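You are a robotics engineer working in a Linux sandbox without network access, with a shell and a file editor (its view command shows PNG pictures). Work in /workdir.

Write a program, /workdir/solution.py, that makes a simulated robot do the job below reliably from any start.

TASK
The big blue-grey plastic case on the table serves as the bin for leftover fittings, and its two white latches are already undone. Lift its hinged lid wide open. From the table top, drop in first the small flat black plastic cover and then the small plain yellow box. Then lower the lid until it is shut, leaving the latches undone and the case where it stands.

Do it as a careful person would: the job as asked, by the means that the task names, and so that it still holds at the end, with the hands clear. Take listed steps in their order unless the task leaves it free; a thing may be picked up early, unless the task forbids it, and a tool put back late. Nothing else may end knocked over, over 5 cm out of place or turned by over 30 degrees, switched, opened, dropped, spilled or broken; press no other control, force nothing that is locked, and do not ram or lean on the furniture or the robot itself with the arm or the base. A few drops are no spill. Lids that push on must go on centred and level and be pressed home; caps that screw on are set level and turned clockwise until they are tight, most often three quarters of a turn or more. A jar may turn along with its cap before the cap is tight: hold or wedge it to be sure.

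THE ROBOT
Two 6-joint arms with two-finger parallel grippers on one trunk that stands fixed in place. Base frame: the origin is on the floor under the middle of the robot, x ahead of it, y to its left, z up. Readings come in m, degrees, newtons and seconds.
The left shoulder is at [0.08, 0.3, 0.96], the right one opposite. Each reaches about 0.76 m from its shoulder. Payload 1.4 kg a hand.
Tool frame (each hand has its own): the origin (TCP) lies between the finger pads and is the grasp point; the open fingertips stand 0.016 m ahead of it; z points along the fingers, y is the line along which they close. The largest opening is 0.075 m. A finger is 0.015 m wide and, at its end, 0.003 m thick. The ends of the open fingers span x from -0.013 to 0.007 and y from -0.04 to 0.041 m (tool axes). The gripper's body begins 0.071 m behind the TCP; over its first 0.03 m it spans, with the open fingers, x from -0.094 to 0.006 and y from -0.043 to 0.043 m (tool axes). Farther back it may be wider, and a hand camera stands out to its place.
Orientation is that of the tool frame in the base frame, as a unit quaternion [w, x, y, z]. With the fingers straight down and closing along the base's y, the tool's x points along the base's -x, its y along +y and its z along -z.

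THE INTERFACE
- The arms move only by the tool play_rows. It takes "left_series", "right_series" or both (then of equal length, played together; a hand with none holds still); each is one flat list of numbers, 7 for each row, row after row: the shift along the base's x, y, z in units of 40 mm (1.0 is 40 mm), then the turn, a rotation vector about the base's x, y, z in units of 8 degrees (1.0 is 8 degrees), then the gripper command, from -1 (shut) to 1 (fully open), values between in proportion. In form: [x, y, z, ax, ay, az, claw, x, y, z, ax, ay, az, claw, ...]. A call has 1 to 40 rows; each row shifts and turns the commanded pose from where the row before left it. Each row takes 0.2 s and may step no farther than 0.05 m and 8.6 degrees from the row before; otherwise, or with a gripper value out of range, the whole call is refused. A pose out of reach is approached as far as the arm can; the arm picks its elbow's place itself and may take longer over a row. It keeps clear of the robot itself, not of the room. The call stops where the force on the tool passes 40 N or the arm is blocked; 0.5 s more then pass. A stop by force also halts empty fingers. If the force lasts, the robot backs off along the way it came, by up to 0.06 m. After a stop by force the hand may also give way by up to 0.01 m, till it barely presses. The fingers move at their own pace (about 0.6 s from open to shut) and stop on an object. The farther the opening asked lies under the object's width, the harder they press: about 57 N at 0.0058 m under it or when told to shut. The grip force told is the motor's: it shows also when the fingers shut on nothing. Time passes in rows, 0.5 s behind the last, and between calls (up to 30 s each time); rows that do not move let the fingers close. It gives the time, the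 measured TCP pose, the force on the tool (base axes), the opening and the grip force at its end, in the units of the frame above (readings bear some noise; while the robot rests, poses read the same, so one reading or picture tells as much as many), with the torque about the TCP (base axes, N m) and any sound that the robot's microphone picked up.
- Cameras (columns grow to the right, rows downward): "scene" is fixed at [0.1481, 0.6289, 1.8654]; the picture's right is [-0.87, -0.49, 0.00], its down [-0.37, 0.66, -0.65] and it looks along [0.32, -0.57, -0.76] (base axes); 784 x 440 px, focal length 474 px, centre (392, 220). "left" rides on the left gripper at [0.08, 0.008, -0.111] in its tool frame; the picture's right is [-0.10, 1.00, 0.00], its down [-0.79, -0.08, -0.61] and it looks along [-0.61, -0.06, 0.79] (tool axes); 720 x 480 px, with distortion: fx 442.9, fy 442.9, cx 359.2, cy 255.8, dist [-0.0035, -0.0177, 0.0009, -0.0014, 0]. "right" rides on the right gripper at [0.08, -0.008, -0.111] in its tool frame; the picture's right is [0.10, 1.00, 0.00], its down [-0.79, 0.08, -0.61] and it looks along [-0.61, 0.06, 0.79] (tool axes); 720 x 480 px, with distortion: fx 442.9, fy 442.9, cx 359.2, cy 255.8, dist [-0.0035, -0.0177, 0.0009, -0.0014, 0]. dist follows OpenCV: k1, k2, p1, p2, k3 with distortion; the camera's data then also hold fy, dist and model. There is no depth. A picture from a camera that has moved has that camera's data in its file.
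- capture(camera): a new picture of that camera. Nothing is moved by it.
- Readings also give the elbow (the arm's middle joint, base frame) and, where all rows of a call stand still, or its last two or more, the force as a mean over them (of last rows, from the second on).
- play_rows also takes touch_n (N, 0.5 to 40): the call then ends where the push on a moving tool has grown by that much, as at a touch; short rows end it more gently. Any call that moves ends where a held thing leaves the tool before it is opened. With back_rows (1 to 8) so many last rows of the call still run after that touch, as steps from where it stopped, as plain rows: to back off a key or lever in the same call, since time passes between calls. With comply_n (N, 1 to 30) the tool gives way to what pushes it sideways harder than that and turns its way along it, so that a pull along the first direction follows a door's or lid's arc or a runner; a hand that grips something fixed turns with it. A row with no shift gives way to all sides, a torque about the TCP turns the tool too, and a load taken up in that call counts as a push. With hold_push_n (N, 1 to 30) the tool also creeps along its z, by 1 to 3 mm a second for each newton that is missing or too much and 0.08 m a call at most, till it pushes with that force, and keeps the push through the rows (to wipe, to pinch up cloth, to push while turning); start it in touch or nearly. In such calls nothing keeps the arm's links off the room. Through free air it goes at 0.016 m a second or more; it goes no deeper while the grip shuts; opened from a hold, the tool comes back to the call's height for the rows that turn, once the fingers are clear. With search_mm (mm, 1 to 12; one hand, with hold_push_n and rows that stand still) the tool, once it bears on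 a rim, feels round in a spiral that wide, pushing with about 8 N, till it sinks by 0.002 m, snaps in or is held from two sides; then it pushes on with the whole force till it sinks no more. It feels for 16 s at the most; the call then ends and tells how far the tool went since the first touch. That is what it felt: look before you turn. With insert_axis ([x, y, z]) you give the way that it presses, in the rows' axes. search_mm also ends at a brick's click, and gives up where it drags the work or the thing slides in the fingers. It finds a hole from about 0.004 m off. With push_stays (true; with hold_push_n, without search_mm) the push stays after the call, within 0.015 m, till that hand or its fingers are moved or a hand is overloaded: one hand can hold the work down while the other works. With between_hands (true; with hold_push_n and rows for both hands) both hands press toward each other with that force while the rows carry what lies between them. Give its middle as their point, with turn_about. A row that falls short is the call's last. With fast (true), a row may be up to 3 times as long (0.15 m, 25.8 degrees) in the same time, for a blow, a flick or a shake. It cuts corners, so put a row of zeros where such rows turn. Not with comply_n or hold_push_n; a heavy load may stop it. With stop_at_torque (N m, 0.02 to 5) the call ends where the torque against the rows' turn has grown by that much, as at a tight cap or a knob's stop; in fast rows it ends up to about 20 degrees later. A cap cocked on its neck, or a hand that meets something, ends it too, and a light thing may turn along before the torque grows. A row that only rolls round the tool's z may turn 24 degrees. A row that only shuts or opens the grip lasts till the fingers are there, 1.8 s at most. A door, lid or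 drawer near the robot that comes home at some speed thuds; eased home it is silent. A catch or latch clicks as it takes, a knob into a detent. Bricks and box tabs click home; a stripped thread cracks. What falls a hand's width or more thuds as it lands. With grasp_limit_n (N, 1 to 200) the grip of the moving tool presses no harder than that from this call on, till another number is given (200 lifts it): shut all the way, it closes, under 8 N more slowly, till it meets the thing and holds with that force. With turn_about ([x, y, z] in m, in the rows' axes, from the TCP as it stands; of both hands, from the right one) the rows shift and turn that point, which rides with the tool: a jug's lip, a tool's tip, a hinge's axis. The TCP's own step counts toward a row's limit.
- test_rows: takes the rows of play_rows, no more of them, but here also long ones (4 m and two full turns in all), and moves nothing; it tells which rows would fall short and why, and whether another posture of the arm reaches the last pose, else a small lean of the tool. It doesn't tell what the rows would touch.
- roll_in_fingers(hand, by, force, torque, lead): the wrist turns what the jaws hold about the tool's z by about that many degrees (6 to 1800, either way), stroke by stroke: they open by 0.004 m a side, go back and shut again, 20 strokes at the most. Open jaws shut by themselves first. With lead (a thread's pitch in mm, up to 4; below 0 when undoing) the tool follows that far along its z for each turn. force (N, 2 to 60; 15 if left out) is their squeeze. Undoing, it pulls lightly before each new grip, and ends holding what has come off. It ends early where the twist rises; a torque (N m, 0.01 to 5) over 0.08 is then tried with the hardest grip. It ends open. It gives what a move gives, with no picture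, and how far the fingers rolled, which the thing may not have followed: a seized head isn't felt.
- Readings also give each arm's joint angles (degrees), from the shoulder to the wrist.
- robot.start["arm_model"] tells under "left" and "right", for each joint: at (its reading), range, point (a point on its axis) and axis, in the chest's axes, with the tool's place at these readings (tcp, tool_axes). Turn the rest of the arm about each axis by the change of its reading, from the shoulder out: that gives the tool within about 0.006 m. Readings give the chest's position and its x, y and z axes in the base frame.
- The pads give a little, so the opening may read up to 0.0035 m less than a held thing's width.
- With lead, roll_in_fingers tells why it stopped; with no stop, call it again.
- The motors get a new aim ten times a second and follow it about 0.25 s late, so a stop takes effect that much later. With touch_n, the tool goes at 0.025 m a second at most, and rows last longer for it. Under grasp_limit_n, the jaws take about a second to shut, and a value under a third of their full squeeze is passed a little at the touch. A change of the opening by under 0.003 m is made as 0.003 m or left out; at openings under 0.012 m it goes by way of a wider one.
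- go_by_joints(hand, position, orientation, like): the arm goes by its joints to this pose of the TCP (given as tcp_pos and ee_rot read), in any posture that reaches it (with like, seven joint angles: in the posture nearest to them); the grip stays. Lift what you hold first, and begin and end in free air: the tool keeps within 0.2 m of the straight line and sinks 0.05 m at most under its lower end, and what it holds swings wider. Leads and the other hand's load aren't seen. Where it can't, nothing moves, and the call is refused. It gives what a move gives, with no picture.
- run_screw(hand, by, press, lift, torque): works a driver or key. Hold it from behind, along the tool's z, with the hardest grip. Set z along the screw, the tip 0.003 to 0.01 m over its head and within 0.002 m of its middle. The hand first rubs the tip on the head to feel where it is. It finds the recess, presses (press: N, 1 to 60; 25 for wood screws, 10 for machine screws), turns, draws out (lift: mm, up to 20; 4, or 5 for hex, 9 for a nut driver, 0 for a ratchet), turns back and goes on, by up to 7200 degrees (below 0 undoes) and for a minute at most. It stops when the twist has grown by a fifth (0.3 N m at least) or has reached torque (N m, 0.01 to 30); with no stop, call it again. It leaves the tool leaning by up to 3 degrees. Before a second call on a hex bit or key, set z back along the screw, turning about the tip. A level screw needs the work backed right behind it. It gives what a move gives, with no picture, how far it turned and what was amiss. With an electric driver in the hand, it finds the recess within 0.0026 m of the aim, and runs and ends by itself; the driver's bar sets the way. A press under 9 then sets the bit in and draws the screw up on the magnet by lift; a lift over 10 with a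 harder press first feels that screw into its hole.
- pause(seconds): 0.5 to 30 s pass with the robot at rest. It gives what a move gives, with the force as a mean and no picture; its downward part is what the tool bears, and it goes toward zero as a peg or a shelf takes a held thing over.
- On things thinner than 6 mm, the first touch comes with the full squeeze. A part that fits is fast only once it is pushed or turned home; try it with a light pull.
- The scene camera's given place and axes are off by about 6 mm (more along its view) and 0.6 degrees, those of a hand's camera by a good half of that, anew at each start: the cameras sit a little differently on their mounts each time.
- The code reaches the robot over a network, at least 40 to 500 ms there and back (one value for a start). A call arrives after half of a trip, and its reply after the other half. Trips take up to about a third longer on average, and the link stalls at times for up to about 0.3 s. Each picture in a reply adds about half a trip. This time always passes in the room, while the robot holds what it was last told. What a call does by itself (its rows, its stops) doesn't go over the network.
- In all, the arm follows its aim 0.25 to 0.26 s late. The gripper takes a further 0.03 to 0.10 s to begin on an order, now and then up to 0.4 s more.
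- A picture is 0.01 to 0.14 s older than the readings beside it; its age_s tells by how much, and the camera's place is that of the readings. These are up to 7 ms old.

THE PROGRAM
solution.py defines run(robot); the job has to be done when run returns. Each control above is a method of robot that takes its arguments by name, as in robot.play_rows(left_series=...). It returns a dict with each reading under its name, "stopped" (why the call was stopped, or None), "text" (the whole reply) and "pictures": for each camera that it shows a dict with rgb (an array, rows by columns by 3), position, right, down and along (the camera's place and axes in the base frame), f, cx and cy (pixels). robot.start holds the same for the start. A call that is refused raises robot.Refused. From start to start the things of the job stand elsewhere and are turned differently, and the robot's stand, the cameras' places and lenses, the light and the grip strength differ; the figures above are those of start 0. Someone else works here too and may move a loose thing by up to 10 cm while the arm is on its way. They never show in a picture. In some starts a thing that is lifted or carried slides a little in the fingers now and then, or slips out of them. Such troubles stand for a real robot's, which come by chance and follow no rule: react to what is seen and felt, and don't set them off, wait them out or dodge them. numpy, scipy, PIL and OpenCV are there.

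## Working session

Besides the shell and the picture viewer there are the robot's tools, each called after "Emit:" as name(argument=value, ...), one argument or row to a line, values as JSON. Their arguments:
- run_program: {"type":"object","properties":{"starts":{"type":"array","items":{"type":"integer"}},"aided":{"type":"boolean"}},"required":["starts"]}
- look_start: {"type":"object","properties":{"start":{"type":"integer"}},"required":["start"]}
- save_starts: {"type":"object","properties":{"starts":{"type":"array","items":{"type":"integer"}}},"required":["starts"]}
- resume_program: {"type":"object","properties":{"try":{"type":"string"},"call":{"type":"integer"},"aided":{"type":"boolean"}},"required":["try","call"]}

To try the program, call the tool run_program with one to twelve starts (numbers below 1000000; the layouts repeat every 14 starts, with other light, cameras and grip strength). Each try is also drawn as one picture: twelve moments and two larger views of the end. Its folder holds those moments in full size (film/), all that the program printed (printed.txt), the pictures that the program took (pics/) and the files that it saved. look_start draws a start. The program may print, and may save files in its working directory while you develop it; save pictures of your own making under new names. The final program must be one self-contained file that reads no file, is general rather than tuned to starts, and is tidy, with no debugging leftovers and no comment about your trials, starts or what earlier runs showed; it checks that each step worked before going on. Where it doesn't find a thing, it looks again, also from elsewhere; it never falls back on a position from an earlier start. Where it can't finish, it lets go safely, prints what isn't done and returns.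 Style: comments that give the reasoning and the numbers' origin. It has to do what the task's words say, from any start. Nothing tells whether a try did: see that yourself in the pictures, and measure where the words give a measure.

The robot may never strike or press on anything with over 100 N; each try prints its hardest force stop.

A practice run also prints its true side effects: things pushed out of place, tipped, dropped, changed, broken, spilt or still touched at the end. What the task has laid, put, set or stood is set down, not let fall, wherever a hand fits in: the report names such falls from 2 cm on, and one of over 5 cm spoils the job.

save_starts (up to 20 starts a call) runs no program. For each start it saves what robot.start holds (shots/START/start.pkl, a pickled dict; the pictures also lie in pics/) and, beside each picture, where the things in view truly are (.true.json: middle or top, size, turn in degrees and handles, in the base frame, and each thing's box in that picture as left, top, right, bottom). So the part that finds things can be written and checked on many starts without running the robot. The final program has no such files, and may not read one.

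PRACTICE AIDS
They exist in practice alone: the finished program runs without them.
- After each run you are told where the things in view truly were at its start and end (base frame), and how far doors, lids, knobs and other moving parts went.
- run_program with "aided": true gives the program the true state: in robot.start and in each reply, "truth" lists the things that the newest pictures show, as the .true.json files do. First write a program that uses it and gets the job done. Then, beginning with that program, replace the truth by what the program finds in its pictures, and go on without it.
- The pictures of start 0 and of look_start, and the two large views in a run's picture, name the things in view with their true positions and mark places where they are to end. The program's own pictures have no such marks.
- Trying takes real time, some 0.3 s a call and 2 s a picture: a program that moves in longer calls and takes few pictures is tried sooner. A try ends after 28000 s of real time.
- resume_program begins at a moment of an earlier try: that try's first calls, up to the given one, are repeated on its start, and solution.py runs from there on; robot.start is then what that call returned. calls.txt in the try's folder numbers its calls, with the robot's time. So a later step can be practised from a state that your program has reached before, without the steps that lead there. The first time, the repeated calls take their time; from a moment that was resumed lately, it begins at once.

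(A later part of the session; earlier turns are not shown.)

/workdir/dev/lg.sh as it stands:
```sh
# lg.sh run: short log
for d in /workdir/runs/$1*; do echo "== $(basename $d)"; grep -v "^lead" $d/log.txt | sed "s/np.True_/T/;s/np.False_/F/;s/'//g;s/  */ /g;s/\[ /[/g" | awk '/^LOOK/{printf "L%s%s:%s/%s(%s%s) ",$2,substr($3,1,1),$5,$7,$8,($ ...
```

Emit:
run_program(
  starts=[6,7,8,9,11,12,13,19],
  aided=true,
)

```text
start 6: the program ran to its end; ended at 345 s after 142 calls; force stops 0; side effects: none; picture: runs/011_start6/film.png
truly, at the start (base frame, m): hinge case lid middle [0.57, 0.159, 0.994], turned to -0.0 degrees (shut 0.0, open 100.0); stay cover middle [0.488, -0.119, 0.888], turned -14.0 degrees; hinge case middle [0.57, 0.16, 0.93], turned -30.0 degrees; bit box middle [0.41, -0.01, 0.919], turned -180.0 degrees; hinge case right latch middle [0.574, -0.053, 0.952], turned to 80.0 degrees (shut 0.0, open 80.0); hinge case left latch middle [0.384, 0.057, 0.952], turned to 80.0 degrees (shut 0.0, open 80.0); socket parts drawer middle [0.524, 0.157, 0.749], slid to 0.0 (shut 0.0, open 0.372); breakers drawer middle [0.524, 0.612, 0.749], slid to 0.0 (shut 0.0, open 0.372); small wall unit middle [0.41, -0.68, 0.725], turned -90.0 degrees
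truly, at the end (base frame, m): hinge case lid middle [0.57, 0.159, 0.994], turned to -0.0 degrees (shut 0.0, open 100.0); stay cover middle [0.61, 0.175, 0.893], turned -44.0 degrees; hinge case middle [0.57, 0.16, 0.93], turned -30.0 degrees; bit box middle [0.478, 0.149, 0.913], turned 166.0 degrees; cup hinge middle [0.509, 0.302, 0.895], turned -36.0 degrees; cup hinge middle [0.464, 0.224, 0.895], turned -28.0 degrees; cup hinge middle [0.419, 0.146, 0.895], turned -29.0 degrees; hinge case left latch middle [0.384, 0.058, 0.952], turned to 80.0 degrees (shut 0.0, open 80.0); cup hinge middle [0.612, 0.241, 0.895], turned -24.0 degrees; small wall unit middle [0.41, -0.68, 0.725], turned -90.0 degrees; cup hinge middle [0.568, 0.164, 0.895], turned -36.0 degrees
truly, parts that move: hinge case lid turns from 0 (shut) to 100 (open) degrees: -0 at the start, -0 to 97.4 on the way, -0 at the end; hinge case right latch turns from 0 (shut) to 80 (open) degrees: 80 at the start, 80 to 80 on the way, 80 at the end; hinge case left latch turns from 0 (shut) to 80 (open) degrees: 80 at the start, 80 to 80 on the way, 80 at the end; socket parts drawer slides from 0 (shut) to 372 (open) mm: 0 at the start, 0 to 0 on the way, 0 at the end; breakers drawer slides from 0 (shut) to 372 (open) mm: 0 at the start, 0 to 0 on the way, 0 at the end
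Done: the cover and the box are in the case, and its lid is shut.

start 7: the program ran to its end; ended at 391 s after 164 calls; force stops 0; side effects: none; picture: runs/011_start7/film.png
truly, at the start (base frame, m): hinge case lid middle [0.57, 0.159, 0.994], turned to -0.0 degrees (shut 0.0, open 100.0); stay cover middle [0.503, -0.121, 0.888], turned 116.0 degrees; hinge case middle [0.57, 0.16, 0.93], turned -30.0 degrees; bit box middle [0.41, -0.01, 0.919], turned -180.0 degrees; hinge case right latch middle [0.574, -0.053, 0.952], turned to 80.0 degrees (shut 0.0, open 80.0); pipe bender lever middle [0.532, 0.592, 0.945], turned to 0.0 degrees (shut 0.0, open 100.0); hinge case left latch middle [0.384, 0.057, 0.952], turned to 80.0 degrees (shut 0.0, open 80.0); socket parts drawer middle [0.524, 0.157, 0.749], slid to 0.0 (shut 0.0, open 0.372); last length of the pipe in the bender middle [0.58, 0.574, 0.92], turned to 0.0 degrees (shut 0.0, open 30.0); breakers drawer middle [0.524, 0.612, 0.749], slid to 0.0 (shut 0.0, open 0.372); fourth length of the pipe in the bender middle [0.58, 0.658, 0.92], turned to 0.0 degrees (shut 0.0, open 23.0); small wall unit middle [0.41, -0.68, 0.725], turned -90.0 degrees; third length of the pipe in the bender middle [0.58, 0.681, 0.92], turned to 0.0 degrees (shut 0.0, open 23.0); pipe bender roller middle [0.556, 0.71, 0.92], turned to 0.0 degrees (shut 0.0, open 360.0)
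truly, at the end (base frame, m): hinge case lid middle [0.57, 0.159, 0.994], turned to -0.0 degrees (shut 0.0, open 100.0); stay cover middle [0.489, 0.155, 0.901], turned 83.0 degrees; hinge case middle [0.57, 0.16, 0.93], turned -30.0 degrees; bit box middle [0.442, 0.179, 0.929], turned 105.0 degrees; pipe bender lever middle [0.532, 0.592, 0.945], turned to 0.0 degrees (shut 0.0, open 100.0); cup hinge middle [0.509, 0.302, 0.895], turned -36.0 degrees; cup hinge middle [0.464, 0.225, 0.895], turned -29.0 degrees; last length of the pipe in the bender middle [0.58, 0.574, 0.92], turned to 0.0 degrees (shut 0.0, open 30.0); cup hinge middle [0.419, 0.146, 0.895], turned -29.0 degrees; fourth length of the pipe in the bender middle [0.58, 0.658, 0.92], turned to 0.0 degrees (shut 0.0, open 23.0); third length of the pipe in the bender middle [0.58, 0.681, 0.92], turned to 0.0 degrees (shut 0.0, open 23.0); pipe bender roller middle [0.556, 0.71, 0.92], turned to 0.0 degrees (shut 0.0, open 360.0); cup hinge middle [0.612, 0.241, 0.895], turned -24.0 degrees; hinge case left latch middle [0.384, 0.058, 0.952], turned to 80.0 degrees (shut 0.0, open 80.0); cup hinge middle [0.568, 0.165, 0.895], turned -35.0 degrees; breakers drawer middle [0.524, 0.612, 0.749], slid to 0.0 (shut 0.0, open 0.372)
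truly, parts that move: hinge case lid turns from 0 (shut) to 100 (open) degrees: -0 at the start, -0 to 96.4 on the way, -0 at the end; hinge case right latch turns from 0 (shut) to 80 (open) degrees: 80 at the start, 80 to 80 on the way, 80 at the end; pipe bender lever turns from 0 (shut) to 100 (open) degrees: 0 at the start, 0 to 0 on the way, 0 at the end; hinge case left latch turns from 0 (shut) to 80 (open) degrees: 80 at the start, 80 to 80 on the way, 80 at the end; socket parts drawer slides from 0 (shut) to 372 (open) mm: 0 at the start, 0 to 0 on the way, 0 at the end; last length of the pipe in the bender turns from 0 (shut) to 30 (open) degrees: 0 at the start, 0 to 0 on the way, 0 at the end; breakers drawer slides from 0 (shut) to 372 (open) mm: 0 at the start, 0 to 0 on the way, 0 at the end; fourth length of the pipe in the bender turns from 0 (shut) to 23 (open) degrees: 0 at the start, 0 to 0 on the way, 0 at the end
Done: the cover and the box are in the case, and its lid is shut.

start 8: the program ran to its end; ended at 376 s after 147 calls; force stops 0; side effects: none; picture: runs/011_start8/film.png
truly, at the start (base frame, m): hinge case lid middle [0.57, 0.159, 0.994], turned to -0.0 degrees (shut 0.0, open 100.0); stay cover middle [0.453, -0.125, 0.888], turned 15.0 degrees; hinge case middle [0.57, 0.16, 0.93], turned -30.0 degrees; bit box middle [0.41, -0.01, 0.919], turned -180.0 degrees; hinge case right latch middle [0.574, -0.053, 0.952], turned to 80.0 degrees (shut 0.0, open 80.0); pipe bender lever middle [0.532, 0.592, 0.945], turned to 0.0 degrees (shut 0.0, open 100.0); hinge case left latch middle [0.384, 0.057, 0.952], turned to 80.0 degrees (shut 0.0, open 80.0); socket parts drawer middle [0.524, 0.157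, 0.749], slid to 0.0 (shut 0.0, open 0.372); last length of the pipe in the bender middle [0.58, 0.574, 0.92], turned to 0.0 degrees (shut 0.0, open 30.0); breakers drawer middle [0.524, 0.612, 0.749], slid to 0.0 (shut 0.0, open 0.372); fourth length of the pipe in the bender middle [0.58, 0.658, 0.92], turned to 0.0 degrees (shut 0.0, open 23.0); small wall unit middle [0.41, -0.68, 0.725], turned -90.0 degrees; third length of the pipe in the bender middle [0.58, 0.681, 0.92], turned to 0.0 degrees (shut 0.0, open 23.0); pipe bender roller middle [0.556, 0.71, 0.92], turned to 0.0 degrees (shut 0.0, open 360.0); second length of the pipe in the bender middle [0.58, 0.705, 0.92], turned to 0.0 degrees (shut 0.0, open 23.0)
truly, at the end (base frame, m): hinge case lid middle [0.57, 0.159, 0.994], turned to -0.0 degrees (shut 0.0, open 100.0); stay cover middle [0.574, 0.115, 0.893], turned -11.0 degrees; hinge case middle [0.57, 0.16, 0.93], turned -30.0 degrees; bit box middle [0.479, 0.156, 0.911], turned 0.0 degrees; pipe bender lever middle [0.532, 0.592, 0.945], turned to 0.0 degrees (shut 0.0, open 100.0); cup hinge middle [0.51, 0.302, 0.895], turned -36.0 degrees; cup hinge middle [0.467, 0.229, 0.895], turned -21.0 degrees; last length of the pipe in the bender middle [0.58, 0.574, 0.92], turned to 0.0 degrees (shut 0.0, open 30.0); cup hinge middle [0.417, 0.143, 0.895], turned -32.0 degrees; fourth length of the pipe in the bender middle [0.58, 0.658, 0.92], turned to 0.0 degrees (shut 0.0, open 23.0); third length of the pipe in the bender middle [0.58, 0.681, 0.92], turned to 0.0 degrees (shut 0.0, open 23.0); pipe bender roller middle [0.556, 0.71, 0.92], turned to 0.0 degrees (shut 0.0, open 360.0); second length of the pipe in the bender middle [0.58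, 0.705, 0.92], turned to 0.0 degrees (shut 0.0, open 23.0); cup hinge middle [0.613, 0.241, 0.895], turned -24.0 degrees; hinge case left latch middle [0.384, 0.058, 0.952], turned to 80.0 degrees (shut 0.0, open 80.0); first length of the pipe in the bender middle [0.58, 0.728, 0.92], turned to 0.0 degrees (shut 0.0, open 12.0)
truly, parts that move: hinge case lid turns from 0 (shut) to 100 (open) degrees: -0 at the start, -0 to 96.7 on the way, -0 at the end; hinge case right latch turns from 0 (shut) to 80 (open) degrees: 80 at the start, 80 to 80 on the way, 80 at the end; pipe bender lever turns from 0 (shut) to 100 (open) degrees: 0 at the start, 0 to 0 on the way, 0 at the end; hinge case left latch turns from 0 (shut) to 80 (open) degrees: 80 at the start, 80 to 80 on the way, 80 at the end; socket parts drawer slides from 0 (shut) to 372 (open) mm: 0 at the start, 0 to 0 on the way, 0 at the end; last length of the pipe in the bender turns from 0 (shut) to 30 (open) degrees: 0 at the start, 0 to 0 on the way, 0 at the end; breakers drawer slides from 0 (shut) to 372 (open) mm: 0 at the start, 0 to 0 on the way, 0 at the end; fourth length of the pipe in the bender turns from 0 (shut) to 23 (open) degrees: 0 at the start, 0 to 0 on the way, 0 at the end
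Done: the cover and the box are in the case, and its lid is shut.

start 9: the program ran to its end; ended at 382 s after 143 calls; force stops 0; side effects: none; picture: runs/011_start9/film.png
truly, at the start (base frame, m): hinge case lid middle [0.57, 0.159, 0.994], turned to -0.0 degrees (shut 0.0, open 100.0); stay cover middle [0.496, -0.117, 0.888], turned -162.0 degrees; hinge case middle [0.57, 0.16, 0.93], turned -30.0 degrees; bit box middle [0.41, -0.01, 0.919], turned -180.0 degrees; hinge case right latch middle [0.574, -0.053, 0.952], turned to 80.0 degrees (shut 0.0, open 80.0); hinge case left latch middle [0.384, 0.057, 0.952], turned to 80.0 degrees (shut 0.0, open 80.0); socket parts drawer middle [0.524, 0.157, 0.749], slid to 0.0 (shut 0.0, open 0.372); breakers drawer middle [0.524, 0.612, 0.749], slid to 0.0 (shut 0.0, open 0.372); small wall unit middle [0.41, -0.68, 0.725], turned -90.0 degrees
truly, at the end (base frame, m): hinge case lid middle [0.57, 0.159, 0.994], turned to -0.0 degrees (shut 0.0, open 100.0); stay cover middle [0.612, 0.083, 0.898], turned 142.0 degrees; hinge case middle [0.57, 0.16, 0.93], turned -30.0 degrees; bit box middle [0.478, 0.133, 0.911], turned 147.0 degrees; cup hinge middle [0.509, 0.302, 0.895], turned -36.0 degrees; cup hinge middle [0.464, 0.224, 0.895], turned -28.0 degrees; cup hinge middle [0.414, 0.147, 0.895], turned -31.0 degrees; cup hinge middle [0.612, 0.241, 0.895], turned -24.0 degrees; hinge case left latch middle [0.384, 0.058, 0.952], turned to 80.0 degrees (shut 0.0, open 80.0); cup hinge middle [0.568, 0.165, 0.895], turned -35.0 degrees; small wall unit middle [0.41, -0.68, 0.725], turned -90.0 degrees
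truly, parts that move: hinge case lid turns from 0 (shut) to 100 (open) degrees: -0 at the start, -0 to 96.9 on the way, -0 at the end; hinge case right latch turns from 0 (shut) to 80 (open) degrees: 80 at the start, 80 to 80 on the way, 80 at the end; hinge case left latch turns from 0 (shut) to 80 (open) degrees: 80 at the start, 80 to 80 on the way, 80 at the end; socket parts drawer slides from 0 (shut) to 372 (open) mm: 0 at the start, 0 to 0 on the way, 0 at the end; breakers drawer slides from 0 (shut) to 372 (open) mm: 0 at the start, 0 to 0 on the way, 0 at the end
Done: the cover and the box are in the case, and its lid is shut.

start 11: the program ran to its end; ended at 495 s after 205 calls; force stops 0; side effects: none; picture: runs/011_start11/film.png
truly, at the start (base frame, m): hinge case lid middle [0.57, 0.159, 0.994], turned to -0.0 degrees (shut 0.0, open 100.0); stay cover middle [0.396, -0.117, 0.888], turned 13.0 degrees; hinge case middle [0.57, 0.16, 0.93], turned -30.0 degrees; bit box middle [0.41, -0.01, 0.919], turned -180.0 degrees; hinge case right latch middle [0.574, -0.053, 0.952], turned to 80.0 degrees (shut 0.0, open 80.0); pipe bender lever middle [0.532, 0.592, 0.945], turned to 0.0 degrees (shut 0.0, open 100.0); hinge case left latch middle [0.384, 0.057, 0.952], turned to 80.0 degrees (shut 0.0, open 80.0); socket parts drawer middle [0.524, 0.157, 0.749], slid to 0.0 (shut 0.0, open 0.372); last length of the pipe in the bender middle [0.58, 0.574, 0.92], turned to 0.0 degrees (shut 0.0, open 30.0); breakers drawer middle [0.524, 0.612, 0.749], slid to 0.0 (shut 0.0, open 0.372); small wall unit middle [0.41, -0.68, 0.725], turned -90.0 degrees
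truly, at the end (base frame, m): hinge case lid middle [0.57, 0.16, 0.994], turned to -0.0 degrees (shut 0.0, open 100.0); stay cover middle [0.537, 0.108, 0.907], turned -102.0 degrees; hinge case middle [0.57, 0.16, 0.93], turned -30.0 degrees; bit box middle [0.485, 0.151, 0.912], turned 155.0 degrees; pipe bender lever middle [0.532, 0.592, 0.945], turned to 0.0 degrees (shut 0.0, open 100.0); cup hinge middle [0.509, 0.302, 0.895], turned -36.0 degrees; cup hinge middle [0.464, 0.224, 0.895], turned -28.0 degrees; last length of the pipe in the bender middle [0.58, 0.574, 0.92], turned to 0.0 degrees (shut 0.0, open 30.0); cup hinge middle [0.416, 0.146, 0.895], turned -30.0 degrees; cup hinge middle [0.612, 0.242, 0.895], turned -24.0 degrees; hinge case left latch middle [0.384, 0.058, 0.952], turned to 80.0 degrees (shut 0.0, open 80.0); cup hinge middle [0.569, 0.165, 0.895], turned -35.0 degrees; small wall unit middle [0.41, -0.68, 0.725], turned -90.0 degrees
truly, parts that move: hinge case lid turns from 0 (shut) to 100 (open) degrees: -0 at the start, -0 to 96.2 on the way, -0 at the end; hinge case right latch turns from 0 (shut) to 80 (open) degrees: 80 at the start, 80 to 80 on the way, 80 at the end; pipe bender lever turns from 0 (shut) to 100 (open) degrees: 0 at the start, 0 to 0 on the way, 0 at the end; hinge case left latch turns from 0 (shut) to 80 (open) degrees: 80 at the start, 80 to 80 on the way, 80 at the end; socket parts drawer slides from 0 (shut) to 372 (open) mm: 0 at the start, 0 to 0 on the way, 0 at the end; last length of the pipe in the bender turns from 0 (shut) to 30 (open) degrees: 0 at the start, 0 to 0 on the way, 0 at the end; breakers drawer slides from 0 (shut) to 372 (open) mm: 0 at the start, 0 to 0 on the way, 0 at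 the end
Done: the cover and the box are in the case, and its lid is shut.

start 12: the program ran to its end; ended at 377 s after 154 calls; force stops 0; side effects: none; picture: runs/011_start12/film.png
truly, at the start (base frame, m): hinge case lid middle [0.57, 0.159, 0.994], turned to -0.0 degrees (shut 0.0, open 100.0); stay cover middle [0.432, -0.131, 0.888], turned -17.0 degrees; hinge case middle [0.57, 0.16, 0.93], turned -30.0 degrees; bit box middle [0.41, -0.01, 0.919], turned -180.0 degrees; hinge case right latch middle [0.574, -0.053, 0.952], turned to 80.0 degrees (shut 0.0, open 80.0); pipe bender lever middle [0.532, 0.592, 0.945], turned to 0.0 degrees (shut 0.0, open 100.0); hinge case left latch middle [0.384, 0.057, 0.952], turned to 80.0 degrees (shut 0.0, open 80.0); socket parts drawer middle [0.524, 0.157, 0.749], slid to 0.0 (shut 0.0, open 0.372); last length of the pipe in the bender middle [0.58, 0.574, 0.92], turned to 0.0 degrees (shut 0.0, open 30.0); breakers drawer middle [0.524, 0.612, 0.749], slid to 0.0 (shut 0.0, open 0.372); fourth length of the pipe in the bender middle [0.58, 0.658, 0.92], turned to 0.0 degrees (shut 0.0, open 23.0); small wall unit middle [0.41, -0.68, 0.725], turned -90.0 degrees; pipe bender roller middle [0.556, 0.71, 0.92], turned to 0.0 degrees (shut 0.0, open 360.0); second length of the pipe in the bender middle [0.58, 0.705, 0.92], turned to 0.0 degrees (shut 0.0, open 23.0)
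truly, at the end (base frame, m): hinge case lid middle [0.573, 0.158, 0.994], turned to -0.0 degrees (shut 0.0, open 100.0); stay cover middle [0.601, 0.106, 0.899], turned -25.0 degrees; hinge case middle [0.573, 0.159, 0.93], turned -30.0 degrees; bit box middle [0.471, 0.151, 0.913], turned 150.0 degrees; pipe bender lever middle [0.532, 0.592, 0.945], turned to 0.0 degrees (shut 0.0, open 100.0); cup hinge middle [0.512, 0.301, 0.895], turned -36.0 degrees; cup hinge middle [0.467, 0.223, 0.895], turned -28.0 degrees; last length of the pipe in the bender middle [0.58, 0.574, 0.92], turned to 0.0 degrees (shut 0.0, open 30.0); fourth length of the pipe in the bender middle [0.58, 0.658, 0.92], turned to 0.0 degrees (shut 0.0, open 23.0); pipe bender roller middle [0.556, 0.71, 0.92], turned to 0.0 degrees (shut 0.0, open 360.0); second length of the pipe in the bender middle [0.58, 0.705, 0.92], turned to 0.0 degrees (shut 0.0, open 23.0); cup hinge middle [0.615, 0.241, 0.895], turned -24.0 degrees; hinge case left latch middle [0.387, 0.056, 0.952], turned to 80.0 degrees (shut 0.0, open 80.0); cup hinge middle [0.571, 0.164, 0.895], turned -35.0 degrees; small wall unit middle [0.41, -0.68, 0.725], turned -90.0 degrees
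truly, parts that move: hinge case lid turns from 0 (shut) to 100 (open) degrees: -0 at the start, -0 to 97 on the way, -0 at the end; hinge case right latch turns from 0 (shut) to 80 (open) degrees: 80 at the start, 80 to 80 on the way, 80 at the end; pipe bender lever turns from 0 (shut) to 100 (open) degrees: 0 at the start, 0 to 0 on the way, 0 at the end; hinge case left latch turns from 0 (shut) to 80 (open) degrees: 80 at the start, 80 to 80 on the way, 80 at the end; socket parts drawer slides from 0 (shut) to 372 (open) mm: 0 at the start, 0 to 0 on the way, 0 at the end; last length of the pipe in the bender turns from 0 (shut) to 30 (open) degrees: 0 at the start, 0 to 0 on the way, 0 at the end; breakers drawer slides from 0 (shut) to 372 (open) mm: 0 at the start, 0 to 0 on the way, 0 at the end; fourth length of the pipe in the bender turns from 0 (shut) to 23 (open) degrees: 0 at the start, 0 to 0 on the way, 0 at the end
Done: the cover and the box are in the case, and its lid is shut.

start 13: the program ran to its end; ended at 344 s after 141 calls; force stops 0; side effects: none; picture: runs/011_start13/film.png
truly, at the start (base frame, m): hinge case lid middle [0.57, 0.109, 0.994], turned to -0.0 degrees (shut 0.0, open 100.0); stay cover middle [0.407, -0.181, 0.888], turned -144.0 degrees; hinge case middle [0.57, 0.11, 0.93], turned -30.0 degrees; bit box middle [0.41, -0.06, 0.919], turned -180.0 degrees; hinge case right latch middle [0.574, -0.103, 0.952], turned to 80.0 degrees (shut 0.0, open 80.0); hinge case left latch middle [0.384, 0.007, 0.952], turned to 80.0 degrees (shut 0.0, open 80.0); socket parts drawer middle [0.524, 0.107, 0.749], slid to 0.0 (shut 0.0, open 0.372); pipe bender lever middle [0.532, 0.542, 0.945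], turned to 0.0 degrees (shut 0.0, open 100.0); last length of the pipe in the bender middle [0.58, 0.524, 0.92], turned to 0.0 degrees (shut 0.0, open 30.0); breakers drawer middle [0.524, 0.562, 0.749], slid to 0.0 (shut 0.0, open 0.372); insulating tape middle [0.79, -0.11, 0.889], turned -90.0 degrees; pipe bender roller middle [0.556, 0.66, 0.92], turned to 0.0 degrees (shut 0.0, open 360.0)
truly, at the end (base frame, m): hinge case lid middle [0.571, 0.109, 0.994], turned to -0.0 degrees (shut 0.0, open 100.0); stay cover middle [0.479, 0.125, 0.899], turned -38.0 degrees; hinge case middle [0.571, 0.11, 0.93], turned -30.0 degrees; bit box middle [0.547, 0.071, 0.908], turned 94.0 degrees; pipe bender lever middle [0.532, 0.542, 0.945], turned to 0.0 degrees (shut 0.0, open 100.0); last length of the pipe in the bender middle [0.58, 0.524, 0.92], turned to 0.0 degrees (shut 0.0, open 30.0); cup hinge middle [0.51, 0.252, 0.895], turned -36.0 degrees; cup hinge middle [0.465, 0.174, 0.895], turned -28.0 degrees; pipe bender roller middle [0.556, 0.66, 0.92], turned to 0.0 degrees (shut 0.0, open 360.0); cup hinge middle [0.42, 0.096, 0.895], turned -29.0 degrees; breakers drawer middle [0.524, 0.562, 0.749], slid to 0.0 (shut 0.0, open 0.372)
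truly, parts that move: hinge case lid turns from 0 (shut) to 100 (open) degrees: -0 at the start, -0 to 98.3 on the way, -0 at the end; hinge case right latch turns from 0 (shut) to 80 (open) degrees: 80 at the start, 80 to 80 on the way, 80 at the end; hinge case left latch turns from 0 (shut) to 80 (open) degrees: 80 at the start, 80 to 80 on the way, 80 at the end; socket parts drawer slides from 0 (shut) to 372 (open) mm: 0 at the start, 0 to 0 on the way, 0 at the end; pipe bender lever turns from 0 (shut) to 100 (open) degrees: 0 at the start, 0 to 0 on the way, 0 at the end; last length of the pipe in the bender turns from 0 (shut) to 30 (open) degrees: 0 at the start, 0 to 0 on the way, 0 at the end; breakers drawer slides from 0 (shut) to 372 (open) mm: 0 at the start, 0 to 0 on the way, 0 at the end; pipe bender roller turns from 0 (shut) to 360 (open) degrees: 0 at the start, 0 to 0 on the way, 0 at the end
Done: the cover and the box are in the case, and its lid is shut.

start 19: the program ran to its end; ended at 428 s after 192 calls; force stops 0; side effects: none; picture: runs/011_start19/film.png
truly, at the start (base frame, m): hinge case lid middle [0.57, 0.109, 0.994], turned to -0.0 degrees (shut 0.0, open 100.0); stay cover middle [0.553, -0.163, 0.888], turned -30.0 degrees; hinge case middle [0.57, 0.11, 0.93], turned -30.0 degrees; bit box middle [0.41, -0.06, 0.919], turned -180.0 degrees; hinge case right latch middle [0.574, -0.103, 0.952], turned to 80.0 degrees (shut 0.0, open 80.0); hinge case left latch middle [0.384, 0.007, 0.952], turned to 80.0 degrees (shut 0.0, open 80.0); socket parts drawer middle [0.524, 0.107, 0.749], slid to 0.0 (shut 0.0, open 0.372); pipe bender lever middle [0.532, 0.542, 0.945], turned to 0.0 degrees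 (shut 0.0, open 100.0); last length of the pipe in the bender middle [0.58, 0.524, 0.92], turned to 0.0 degrees (shut 0.0, open 30.0); breakers drawer middle [0.524, 0.562, 0.749], slid to 0.0 (shut 0.0, open 0.372); fourth length of the pipe in the bender middle [0.58, 0.608, 0.92], turned to 0.0 degrees (shut 0.0, open 23.0); insulating tape middle [0.79, -0.11, 0.889], turned -90.0 degrees
truly, at the end (base frame, m): hinge case lid middle [0.57, 0.11, 0.994], turned to -0.0 degrees (shut 0.0, open 100.0); stay cover middle [0.494, 0.159, 0.913], turned -55.0 degrees; hinge case middle [0.57, 0.11, 0.93], turned -30.0 degrees; bit box middle [0.595, 0.096, 0.92], turned -79.0 degrees; pipe bender lever middle [0.532, 0.542, 0.945], turned to 0.0 degrees (shut 0.0, open 100.0); last length of the pipe in the bender middle [0.58, 0.524, 0.92], turned to 0.0 degrees (shut 0.0, open 30.0); cup hinge middle [0.509, 0.252, 0.895], turned -36.0 degrees; fourth length of the pipe in the bender middle [0.58, 0.608, 0.92], turned to 0.0 degrees (shut 0.0, open 23.0); cup hinge middle [0.419, 0.096, 0.895], turned -29.0 degrees; cup hinge middle [0.612, 0.192, 0.895], turned -24.0 degrees
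truly, parts that move: hinge case lid turns from 0 (shut) to 100 (open) degrees: -0 at the start, -0 to 94.6 on the way, -0 at the end; hinge case right latch turns from 0 (shut) to 80 (open) degrees: 80 at the start, 80 to 80 on the way, 80 at the end; hinge case left latch turns from 0 (shut) to 80 (open) degrees: 80 at the start, 80 to 80 on the way, 80 at the end; socket parts drawer slides from 0 (shut) to 372 (open) mm: 0 at the start, 0 to 0 on the way, 0 at the end; pipe bender lever turns from 0 (shut) to 100 (open) degrees: 0 at the start, 0 to 0 on the way, 0 at the end; last length of the pipe in the bender turns from 0 (shut) to 30 (open) degrees: 0 at the start, 0 to 0 on the way, 0 at the end; breakers drawer slides from 0 (shut) to 372 (open) mm: 0 at the start, 0 to 0 on the way, 0 at the end; fourth length of the pipe in the bender turns from 0 (shut) to 23 (open) degrees: 0 at the start, 0 to 0 on the way, 0 at the end
Done: the cover and the box are in the case, and its lid is shut.
```

```bash
cd /workdir; bash dev/lg.sh 011 | cut -c1-260
```

```text
== 011_start11
L1s:0.0/-0.0(0.98) L2r:0.0/-0.0(0.97) L3l:0.0/-0.0(0.98) L4l:0.0/-0.0(0.98) L5r:0.0/-0.0(0.83) L6r:0.0/-0.0(0.78) L7l:24.3/23.9(0.9) L8s:96.0/95.6(0.99) L9r:96.0/95.6(0.75) FIND yellow None
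L10l:None/95.6(0.81) FIND yellow (1.0, 78, [-58 -224 41], 30, err, [-4 3 2], 0, 0)
L11r:96.0/95.6(0.85) FIND yellow (1.0, 78, [-53 -230 39], 30, err, [0 -3 0], 0, 0)
L12r:96.0/95.6(0.8) FIND black (0.88, 16, [-8 -332 10], 44, err, [4 -5 2], 1, 0)
L13r:None/95.6(0.75) FIND black (0.82, 16, [-12 -331 9], 44, err, [0 -4 1], 1, 0)
PLAN (left, 11, 6, 40)
PRE 14 [-2.8 10.7 2.1 -0. ] (0.85, 16, [-16 -324 12], 44, err, [-4 3 4], 1, 0)
g39.6 STOP 76 stopped in row 10 (left hand): the held thing left the tool; the commanded pose is now the measured one | [stopped in row 10 (left hand): the held thing left the 
g5.2 g0.0 CARRY False [-13. -323. 137.]
L15r:96.0/95.6(0.92) FIND black (0.87, 16, [-20 -320 8], 58, err, [5 -2 0], 0, 0)
L16l:None/95.6(0.0) FIND black (0.81, 16, [-24 -316 10], 59, err, [1 2 2], 1, 0)
PLAN (left, 21, 6, 40)
PRE 17 [-4.7 8.4 3.8 0.1] (0.83, 16, [-28 -315 12], 58, err, [-3 3 4], 0, 0)
g39.6 STOP 101 stopped in row 9 (left hand): the held thing left the tool; the commanded pose is now the measured one | [stopped in row 9 (left hand): the held thing left the t
g0.0 g0.0 CARRY False [-23. -316. 111.]
L18r:None/95.6(0.75) FIND black (0.88, 16, [-15 -326 9], 51, err, [4 -4 1], 0, 0)
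L19r:96.0/95.6(0.75) FIND black (0.79, 16, [-18 -328 10], 51, err, [1 -5 2], 0, 0)
PLAN (left, 16, 5, 40)
PRE 20 [-2.8 9.1 2.8 0.2] (0.81, 16, [-22 -319 12], 52, err, [-4 3 4], 1, 0)
g39.6 g39.6 g0.0 CARRY True [-21. -64. 50.]
L21r:None/95.7(0.64D) FIND yellow (1.0, 78, [-57 -230 40], 31, err, [-3 -3 1], 1, 0)
L22l:None/95.7(0.0) FIND yellow (1.0, 78, [-57 -225 41], 30, err, [-4 2 2], 0, 0)
PLAN (right, 6, 44, 42)
PRE 23 [0.9 0.8 2.6 -1.2] (1.0, 78, [-56 -229 42], 30, err, [-3 -2 3], 0, 0)
g41.9 g41.9 g0.0 CARRY True [-116. -28. 71.]
L24r:96.0/95.7(0.86) L25l:96.0/95.7(0.95) L26r:18.0/17.4(0.78) L27r:18.0/17.2(0.66) L28s:0.0/-0.0(1.0) L29r:0.0/-0.0(0.99) 
Done: the cover and the box are in the case, and its lid is shut.
== 011_start12
L1s:0.0/-0.0(0.96) L2r:0.0/-0.0(0.96) L3l:0.0/-0.0(0.98) L4l:0.0/-0.0(0.96) L5r:0.0/-0.0(0.8) L6r:0.0/-0.0(0.76) L7l:25.5/24.8(0.89) L8s:96.0/96.6(0.77) L9r:96.0/96.6(0.81) FIND yellow (1.0, 78, [-53 -232 42], 29, err, [1 -5 3], -1, 0)
L10l:None/96.6(0.88) FIND yellow (1.0, 78, [-54 -230 41], 30, err, [-1 -2 2], 0, 0)
L11r:96.0/96.6(0.56) FIND black (0.9, 16, [23 -324 9], -167, err, [-3 -3 1], 0, 0)
L12r:96.0/96.6(0.78) FIND black (0.95, 16, [30 -324 9], -167, err, [4 -3 1], 0, 0)
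PLAN (left, 11, 4, 40)
PRE 13 [-12.5 44.7 -3.2 10.6] (0.18, 16, [-3 -291 6], -157, err, [-62 -33 -2], 12, 0)
L14r:96.0/96.6(0.83) FIND black (0.94, 16, [66 -259 8], -169, err, [7 -1 0], 0, 0)
L15l:None/96.6(0.67) FIND black (0.82, 16, [65 -261 10], -169, err, [6 -3 2], 0, 0)
PLAN (left, 22, 3, 40)
PRE 16 [-12.3 4.3 11.8 0.8] (0.64, 16, [53 -261 19], -169, err, [-6 -3 11], 0, 0)
g39.6 g39.6 g0.0 CARRY True [43. -32. 39.]
L17l:None/96.6(0.81) FIND yellow (1.0, 78, [-54 -230 42], 30, err, [-1 -2 3], 0, 0)
L18r:96.0/96.6(0.9) FIND yellow (1.0, 78, [-53 -230 40], 31, err, [0 -3 1], 1, 0)
PLAN (right, 6, 37, 42)
PRE 19 [1.3 1.1 0.1 -0.2] (0.99, 78, [-54 -231 42], 30, err, [0 -3 3], 0, 0)
g41.8 g41.8 g0.0 CARRY True [-81. -67. 73.]
L20r:96.0/96.6(0.93) L21l:96.0/96.6(0.92) L22r:18.0/18.0(0.86) L23r:17.0/17.9(0.68) L24s:0.0/-0.0(0.97) L25r:0.0/-0.0(0.86) 
Done: the cover and the box are in the case, and its lid is shut.
== 011_start13
L1s:0.0/-0.0(1.0) L2r:0.0/-0.0(0.94) L3l:0.0/-0.0(0.98) L4l:0.0/-0.0(0.96) L5r:0.0/-0.0(0.84) L6r:0.0/-0.0(0.81) L7l:24.6/23.9(0.89) L8s:96.0/96.9(0.97) L9r:96.0/96.9(0.86) FIND yellow (0.68, 78, [-55 -226 37], 144, err, [-2 1 -2], -66, 0)
L10l:None/96.9(0.81) FIND yellow (0.98, 78, [-54 -231 40], 29, err, [0 -4 1], -1, 0)
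L11r:96.0/96.9(0.77) FIND yellow (1.0, 78, [-55 -230 41], 30, err, [-1 -2 2], 0, 0)
L12r:96.0/96.9(0.85) FIND black (0.89, 16, [7 -338 15], 65, err, [3 -4 7], -1, 0)
L13r:96.0/96.9(0.91) FIND black (0.9, 16, [6 -336 8], 66, err, [1 -3 0], 0, 0)
PLAN (right, 3, 21, 40)
PRE 14 [-1.1 0.9 1.7 0.6] (0.98, 16, [4 -336 9], 67, err, [0 -3 1], 1, 0)
g39.7 g39.5 g0.0 CARRY True [-64. -33. 55.]
L15r:96.0/96.9(0.71) FIND yellow (0.95, 78, [-54 -229 40], 30, err, [0 -2 1], 0, 0)
L16l:None/97.5(0.63) FIND yellow (0.98, 78, [-56 -230 39], 30, err, [-3 -3 0], 0, 0)
PLAN (right, 5, 33, 42)
PRE 17 [1.1 0.2 2.5 -0.6] (0.99, 78, [-55 -229 42], 29, err, [-2 -2 3], -1, 0)
g41.8 g41.8 g0.0 CARRY True [25. -33. 79.]
L18r:96.0/98.3(0.92) L19l:96.0/98.3(0.84) L20r:19.0/18.8(0.73) L21r:19.0/18.7(0.79) L22s:0.0/-0.0(0.99) L23r:0.0/-0.0(0.98) 
Done: the cover and the box are in the case, and its lid is shut.
== 011_start19
L1s:0.0/-0.0(1.0) L2r:0.0/-0.0(0.73) L3l:0.0/-0.0(0.84) L4l:0.0/-0.0(0.68) L5r:0.0/-0.0(0.61) L6r:0.0/-0.0(0.84D) L7l:25.0/24.6(0.81) L8s:94.0/94.5(1.0) L9r:94.0/94.5(0.82) FIND yellow None
L10l:None/94.5(0.75) FIND yellow (0.97, 78, [-57 -227 41], 30, err, [-3 0 2], 0, 0)
L11r:94.0/94.5(0.81) FIND yellow (0.98, 78, [-56 -230 43], 29, err, [-2 -2 4], -1, 0)
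L12r:94.0/94.5(0.77) FIND black (0.79, 16, [123 -246 5], -1, err, [1 -1 -3], -1, 0)
L13r:None/94.5(0.6) FIND black (0.76, 16, [123 -251 7], 179, err, [1 -6 -1], -1, 0)
PLAN None
PRE 14 [-1.2 -2.1 1.3 -0.3] (0.9, 16, [123 -249 6], -1, err, [1 -4 -2], -1, 0)
PULL True
L15r:94.0/94.5(0.69) FIND black (0.84, 16, [84 -263 9], 180, err, [0 0 1], 1, 0)
L16r:94.0/94.5(0.86) FIND black (0.79, 16, [82 -263 7], 179, err, [-2 0 -1], 0, 0)
PLAN (left, 40, 3, 40)
PRE 17 [-1.2 0.8 -4.1 -0.7] (0.95, 16, [82 -262 4], 179, err, [-1 0 -4], 0, 0)
PULL True
L18r:94.0/94.5(0.8) FIND black (0.88, 16, [50 -280 6], 179, err, [4 0 -2], -1, 0)
L19r:94.0/94.5(0.81) FIND black (0.95, 16, [47 -282 6], 179, err, [1 -1 -2], -1, 0)
PLAN (right, 0, 17, 40)
PRE 20 [-1.1 -0.4 -0.2 0.1] (0.98, 16, [46 -282 6], 179, err, [0 -2 -2], -1, 0)
g39.7 g39.4 g0.0 CARRY True [-91. 3. 53.]
L21r:94.0/94.6(0.96) FIND yellow (0.97, 78, [-56 -228 42], 29, err, [-2 -1 3], -1, 0)
L22l:None/94.6(0.88) FIND yellow (0.97, 78, [-55 -226 41], 30, err, [-1 1 2], 0, 0)
PLAN (right, 13, 24, 42)
PRE 23 [-0.5 0.3 -3.4 -0.6] (0.95, 78, [-55 -226 37], 29, err, [-2 1 -2], -1, 0)
g42.4 g42.4 g0.0 CARRY True [26. -3. 62.]
L24r:94.0/94.6(0.89) L25l:94.0/94.6(0.88) L26r:20.0/17.2(0.71) L27r:18.0/17.1(0.75) L28s:0.0/-0.0(0.99) L29r:0.0/-0.0(0.88) 
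Done: the cover and the box are in the case, and its lid is shut.
== 011_start6
L1s:0.0/-0.0(0.91) L2r:0.0/-0.0(0.83) L3l:0.0/-0.0(0.96) L4l:0.0/-0.0(0.97) L5r:0.0/-0.0(0.83) L6r:0.0/-0.0(0.7) L7l:22.3/23.8(0.9) L8s:98.0/97.0(0.9) L9r:98.0/97.0(0.79) FIND yellow (1.0, 78, [-54 -229 39], 30, err, [-1 -2 0], 0, 0)
L10l:None/97.0(0.79D) FIND yellow (1.0, 78, [-50 -232 42], 30, err, [4 -5 3], 0, 0)
L11r:98.0/97.0(0.68) FIND black (1.0, 16, [68 -284 6], -164, err, [0 -1 -2], 0, 0)
L12r:98.0/97.0(0.88) FIND black (0.96, 16, [72 -283 7], -164, err, [3 -1 -1], 0, 0)
PLAN (left, 13, 3, 40)
PRE 13 [-5.2 -3.7 16.5 0.4] (0.85, 16, [65 -290 22], -164, err, [-3 -7 14], 0, 0)
g39.5 g39.5 g0.0 CARRY True [19. 11. 38.]
L14r:98.0/97.1(0.85) FIND yellow (1.0, 78, [-57 -228 39], 30, err, [-3 -1 0], 0, 0)
L15l:None/97.1(0.96D) FIND yellow (0.98, 78, [-50 -231 41], 29, err, [4 -4 2], -1, 0)
PLAN (right, 7, 31, 42)
PRE 16 [1.3 1.5 -0.7 -0.4] (1.0, 78, [-57 -226 38], 29, err, [-3 1 -1], -1, 0)
g41.8 g41.8 g0.0 CARRY True [-71. -47. 71.]
L17r:98.0/97.1(0.93) L18l:98.0/97.1(0.97) L19r:18.0/17.1(0.83) L20r:16.0/17.0(0.58) L21s:0.0/-0.0(0.98) L22r:0.0/-0.0(0.97) 
Done: the cover and the box are in the case, and its lid is shut.
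== 011_start7
L1s:0.0/-0.0(0.9) L2r:0.0/-0.0(0.94) L3l:0.0/-0.0(0.98) L4l:0.0/-0.0(0.96) L5r:0.0/-0.0(0.83) L6r:0.0/-0.0(0.83) L7l:25.0/24.2(0.89) L8s:96.0/96.2(0.85) L9r:96.0/96.2(0.73) FIND yellow None
L10l:None/96.2(0.83) FIND yellow (1.0, 78, [-52 -228 39], 31, err, [2 -1 0], 1, 0)
L11r:96.0/96.2(0.72) FIND yellow (1.0, 78, [-51 -231 42], 30, err, [2 -4 3], 0, 0)
L12r:96.0/96.2(0.83) FIND black (0.56, 16, [84 -279 8], 147, err, [2 -2 0], 1, 0)
L13r:None/96.2(0.58) FIND black (0.76, 16, [84 -280 4], 147, err, [2 -3 -4], 1, 0)
PLAN (left, 50, 3, 40)
PRE 14 [2.1 3.8 4. -0.1] (1.0, 16, [84 -276 8], 147, err, [2 1 0], 1, 0)
PULL True
L15r:96.0/96.2(0.85) FIND black (0.78, 16, [81 -276 10], 147, err, [7 1 2], 1, 0)
L16r:None/96.2(0.62) FIND black (0.8, 16, [76 -282 6], 146, err, [2 -5 -2], 0, 0)
PLAN (right, 12, 38, 40)
PRE 17 [0.4 10. -0.9 0.4] (0.73, 16, [72 -273 5], 147, err, [-3 4 -3], 1, 0)
g39.9 g39.9 g0.0 CARRY True [-35. -56. 74.]
L18l:None/96.2(0.8) FIND yellow (1.0, 78, [-53 -229 39], 30, err, [0 -2 0], 0, 0)
L19r:96.0/96.2(0.88) FIND yellow (1.0, 78, [-53 -230 39], 31, err, [1 -2 0], 1, 0)
PLAN (right, 6, 48, 42)
PRE 20 [-0.4 0.6 2.5 -0.4] (0.98, 78, [-54 -229 42], 30, err, [-1 -2 3], 0, 0)
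g41.8 g41.8 g0.0 CARRY True [-128. -52. 80.]
L21r:96.0/96.3(0.9) L22l:96.0/96.3(0.97) L23r:21.0/17.9(0.8) L24r:18.0/17.8(0.78) L25s:0.0/-0.0(0.94) L26r:0.0/-0.0(0.97) 
Done: the cover and the box are in the case, and its lid is shut.
== 011_start8
L1s:0.0/-0.0(0.98) L2r:0.0/-0.0(0.94) L3l:0.0/-0.0(0.98) L4l:0.0/-0.0(0.96) L5r:0.0/-0.0(0.84) L6r:0.0/-0.0(0.82) L7l:24.3/23.8(0.89) L8s:96.0/96.6(0.93) L9r:96.0/96.6(0.8) FIND yellow (1.0, 78, [-54 -231 42], 30, err, [0 -4 3], 0, 0)
L10l:None/96.6(0.79) FIND yellow (1.0, 78, [-56 -230 40], 30, err, [-2 -3 1], 0, 0)
L11r:96.0/96.6(0.57) FIND black (0.97, 16, [42 -305 16], 45, err, [1 0 8], 0, 0)
L12r:96.0/96.6(0.84) FIND black (0.83, 16, [46 -307 8], 46, err, [5 -2 0], 1, 0)
PLAN (left, 21, 8, 40)
PRE 13 [3.3 0.9 -0.7 0.5] (0.87, 16, [44 -303 16], 46, err, [3 3 8], 1, 0)
g39.8 g39.8 g0.0 CARRY True [27. -1. 44.]
L14r:96.0/96.7(0.84) FIND yellow (1.0, 78, [-58 -230 43], 30, err, [-5 -3 4], 0, 0)
L15l:None/96.7(0.8D) FIND yellow (0.98, 78, [-55 -230 40], 30, err, [-2 -3 1], 0, 0)
PLAN (right, 16, 29, 42)
PRE 16 [2.1 -0.5 -1.7 0.6] (1.0, 78, [-56 -230 41], 31, err, [-3 -2 2], 1, 0)
g45.6 g42.5 g0.0 CARRY True [-90. -39. 65.]
L17r:96.0/96.7(0.91) L18l:96.0/96.7(0.96) L19r:18.0/17.8(0.86) L20r:18.0/17.7(0.7) L21s:0.0/-0.0(0.98) L22r:0.0/-0.0(0.99) 
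Done: the cover and the box are in the case, and its lid is shut.
== 011_start9
L1s:0.0/-0.0(0.98) L2r:0.0/-0.0(0.95) L3l:0.0/-0.0(0.98) L4l:0.0/-0.0(0.63) L5r:0.0/-0.0(0.72) L6r:0.0/-0.0(0.63) L7l:23.1/24.6(0.85) L8s:96.0/96.9(0.96) L9r:96.0/96.9(0.84) FIND yellow (1.0, 78, [-55 -231 42], 29, err, [-1 -4 3], -1, 0)
L10l:None/96.9(0.72) FIND yellow (0.94, 78, [-61 -234 35], 29, err, [-8 -7 -4], -1, 0)
L11r:96.0/96.9(0.61) FIND black (0.85, 16, [71 -279 9], 48, err, [-4 -3 1], 0, 0)
L12r:96.0/96.9(0.8) FIND black (0.83, 16, [78 -279 11], 45, err, [4 -2 3], -3, 0)
PLAN (left, 30, 3, 40)
PRE 13 [2.6 -0.3 -5.4 1.3] (0.83, 16, [73 -278 3], 49, err, [-1 -1 -5], 1, 0)
g40.6 g40.6 g0.0 CARRY True [70. -46. 36.]
L14r:96.0/96.9(0.85) FIND yellow (1.0, 78, [-57 -229 40], 31, err, [-4 -2 1], 1, 0)
L15l:None/96.9(0.77D) FIND yellow (1.0, 78, [-59 -234 33], 29, err, [-6 -7 -6], -1, 0)
PLAN (right, 5, 31, 42)
PRE 16 [2.5 -1. 1.2 -1.4] (0.99, 78, [-55 -228 42], 29, err, [-1 -1 3], -1, 0)
g41.8 g41.8 g0.0 CARRY True [-70. -48. 68.]
L17r:96.0/96.9(0.92) L18l:96.0/96.9(0.93) L19r:18.0/18.1(0.83) L20r:18.0/18.0(0.89) L21s:0.0/-0.0(0.9) L22r:0.0/-0.0(0.99) 
Done: the cover and the box are in the case, and its lid is shut.
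```

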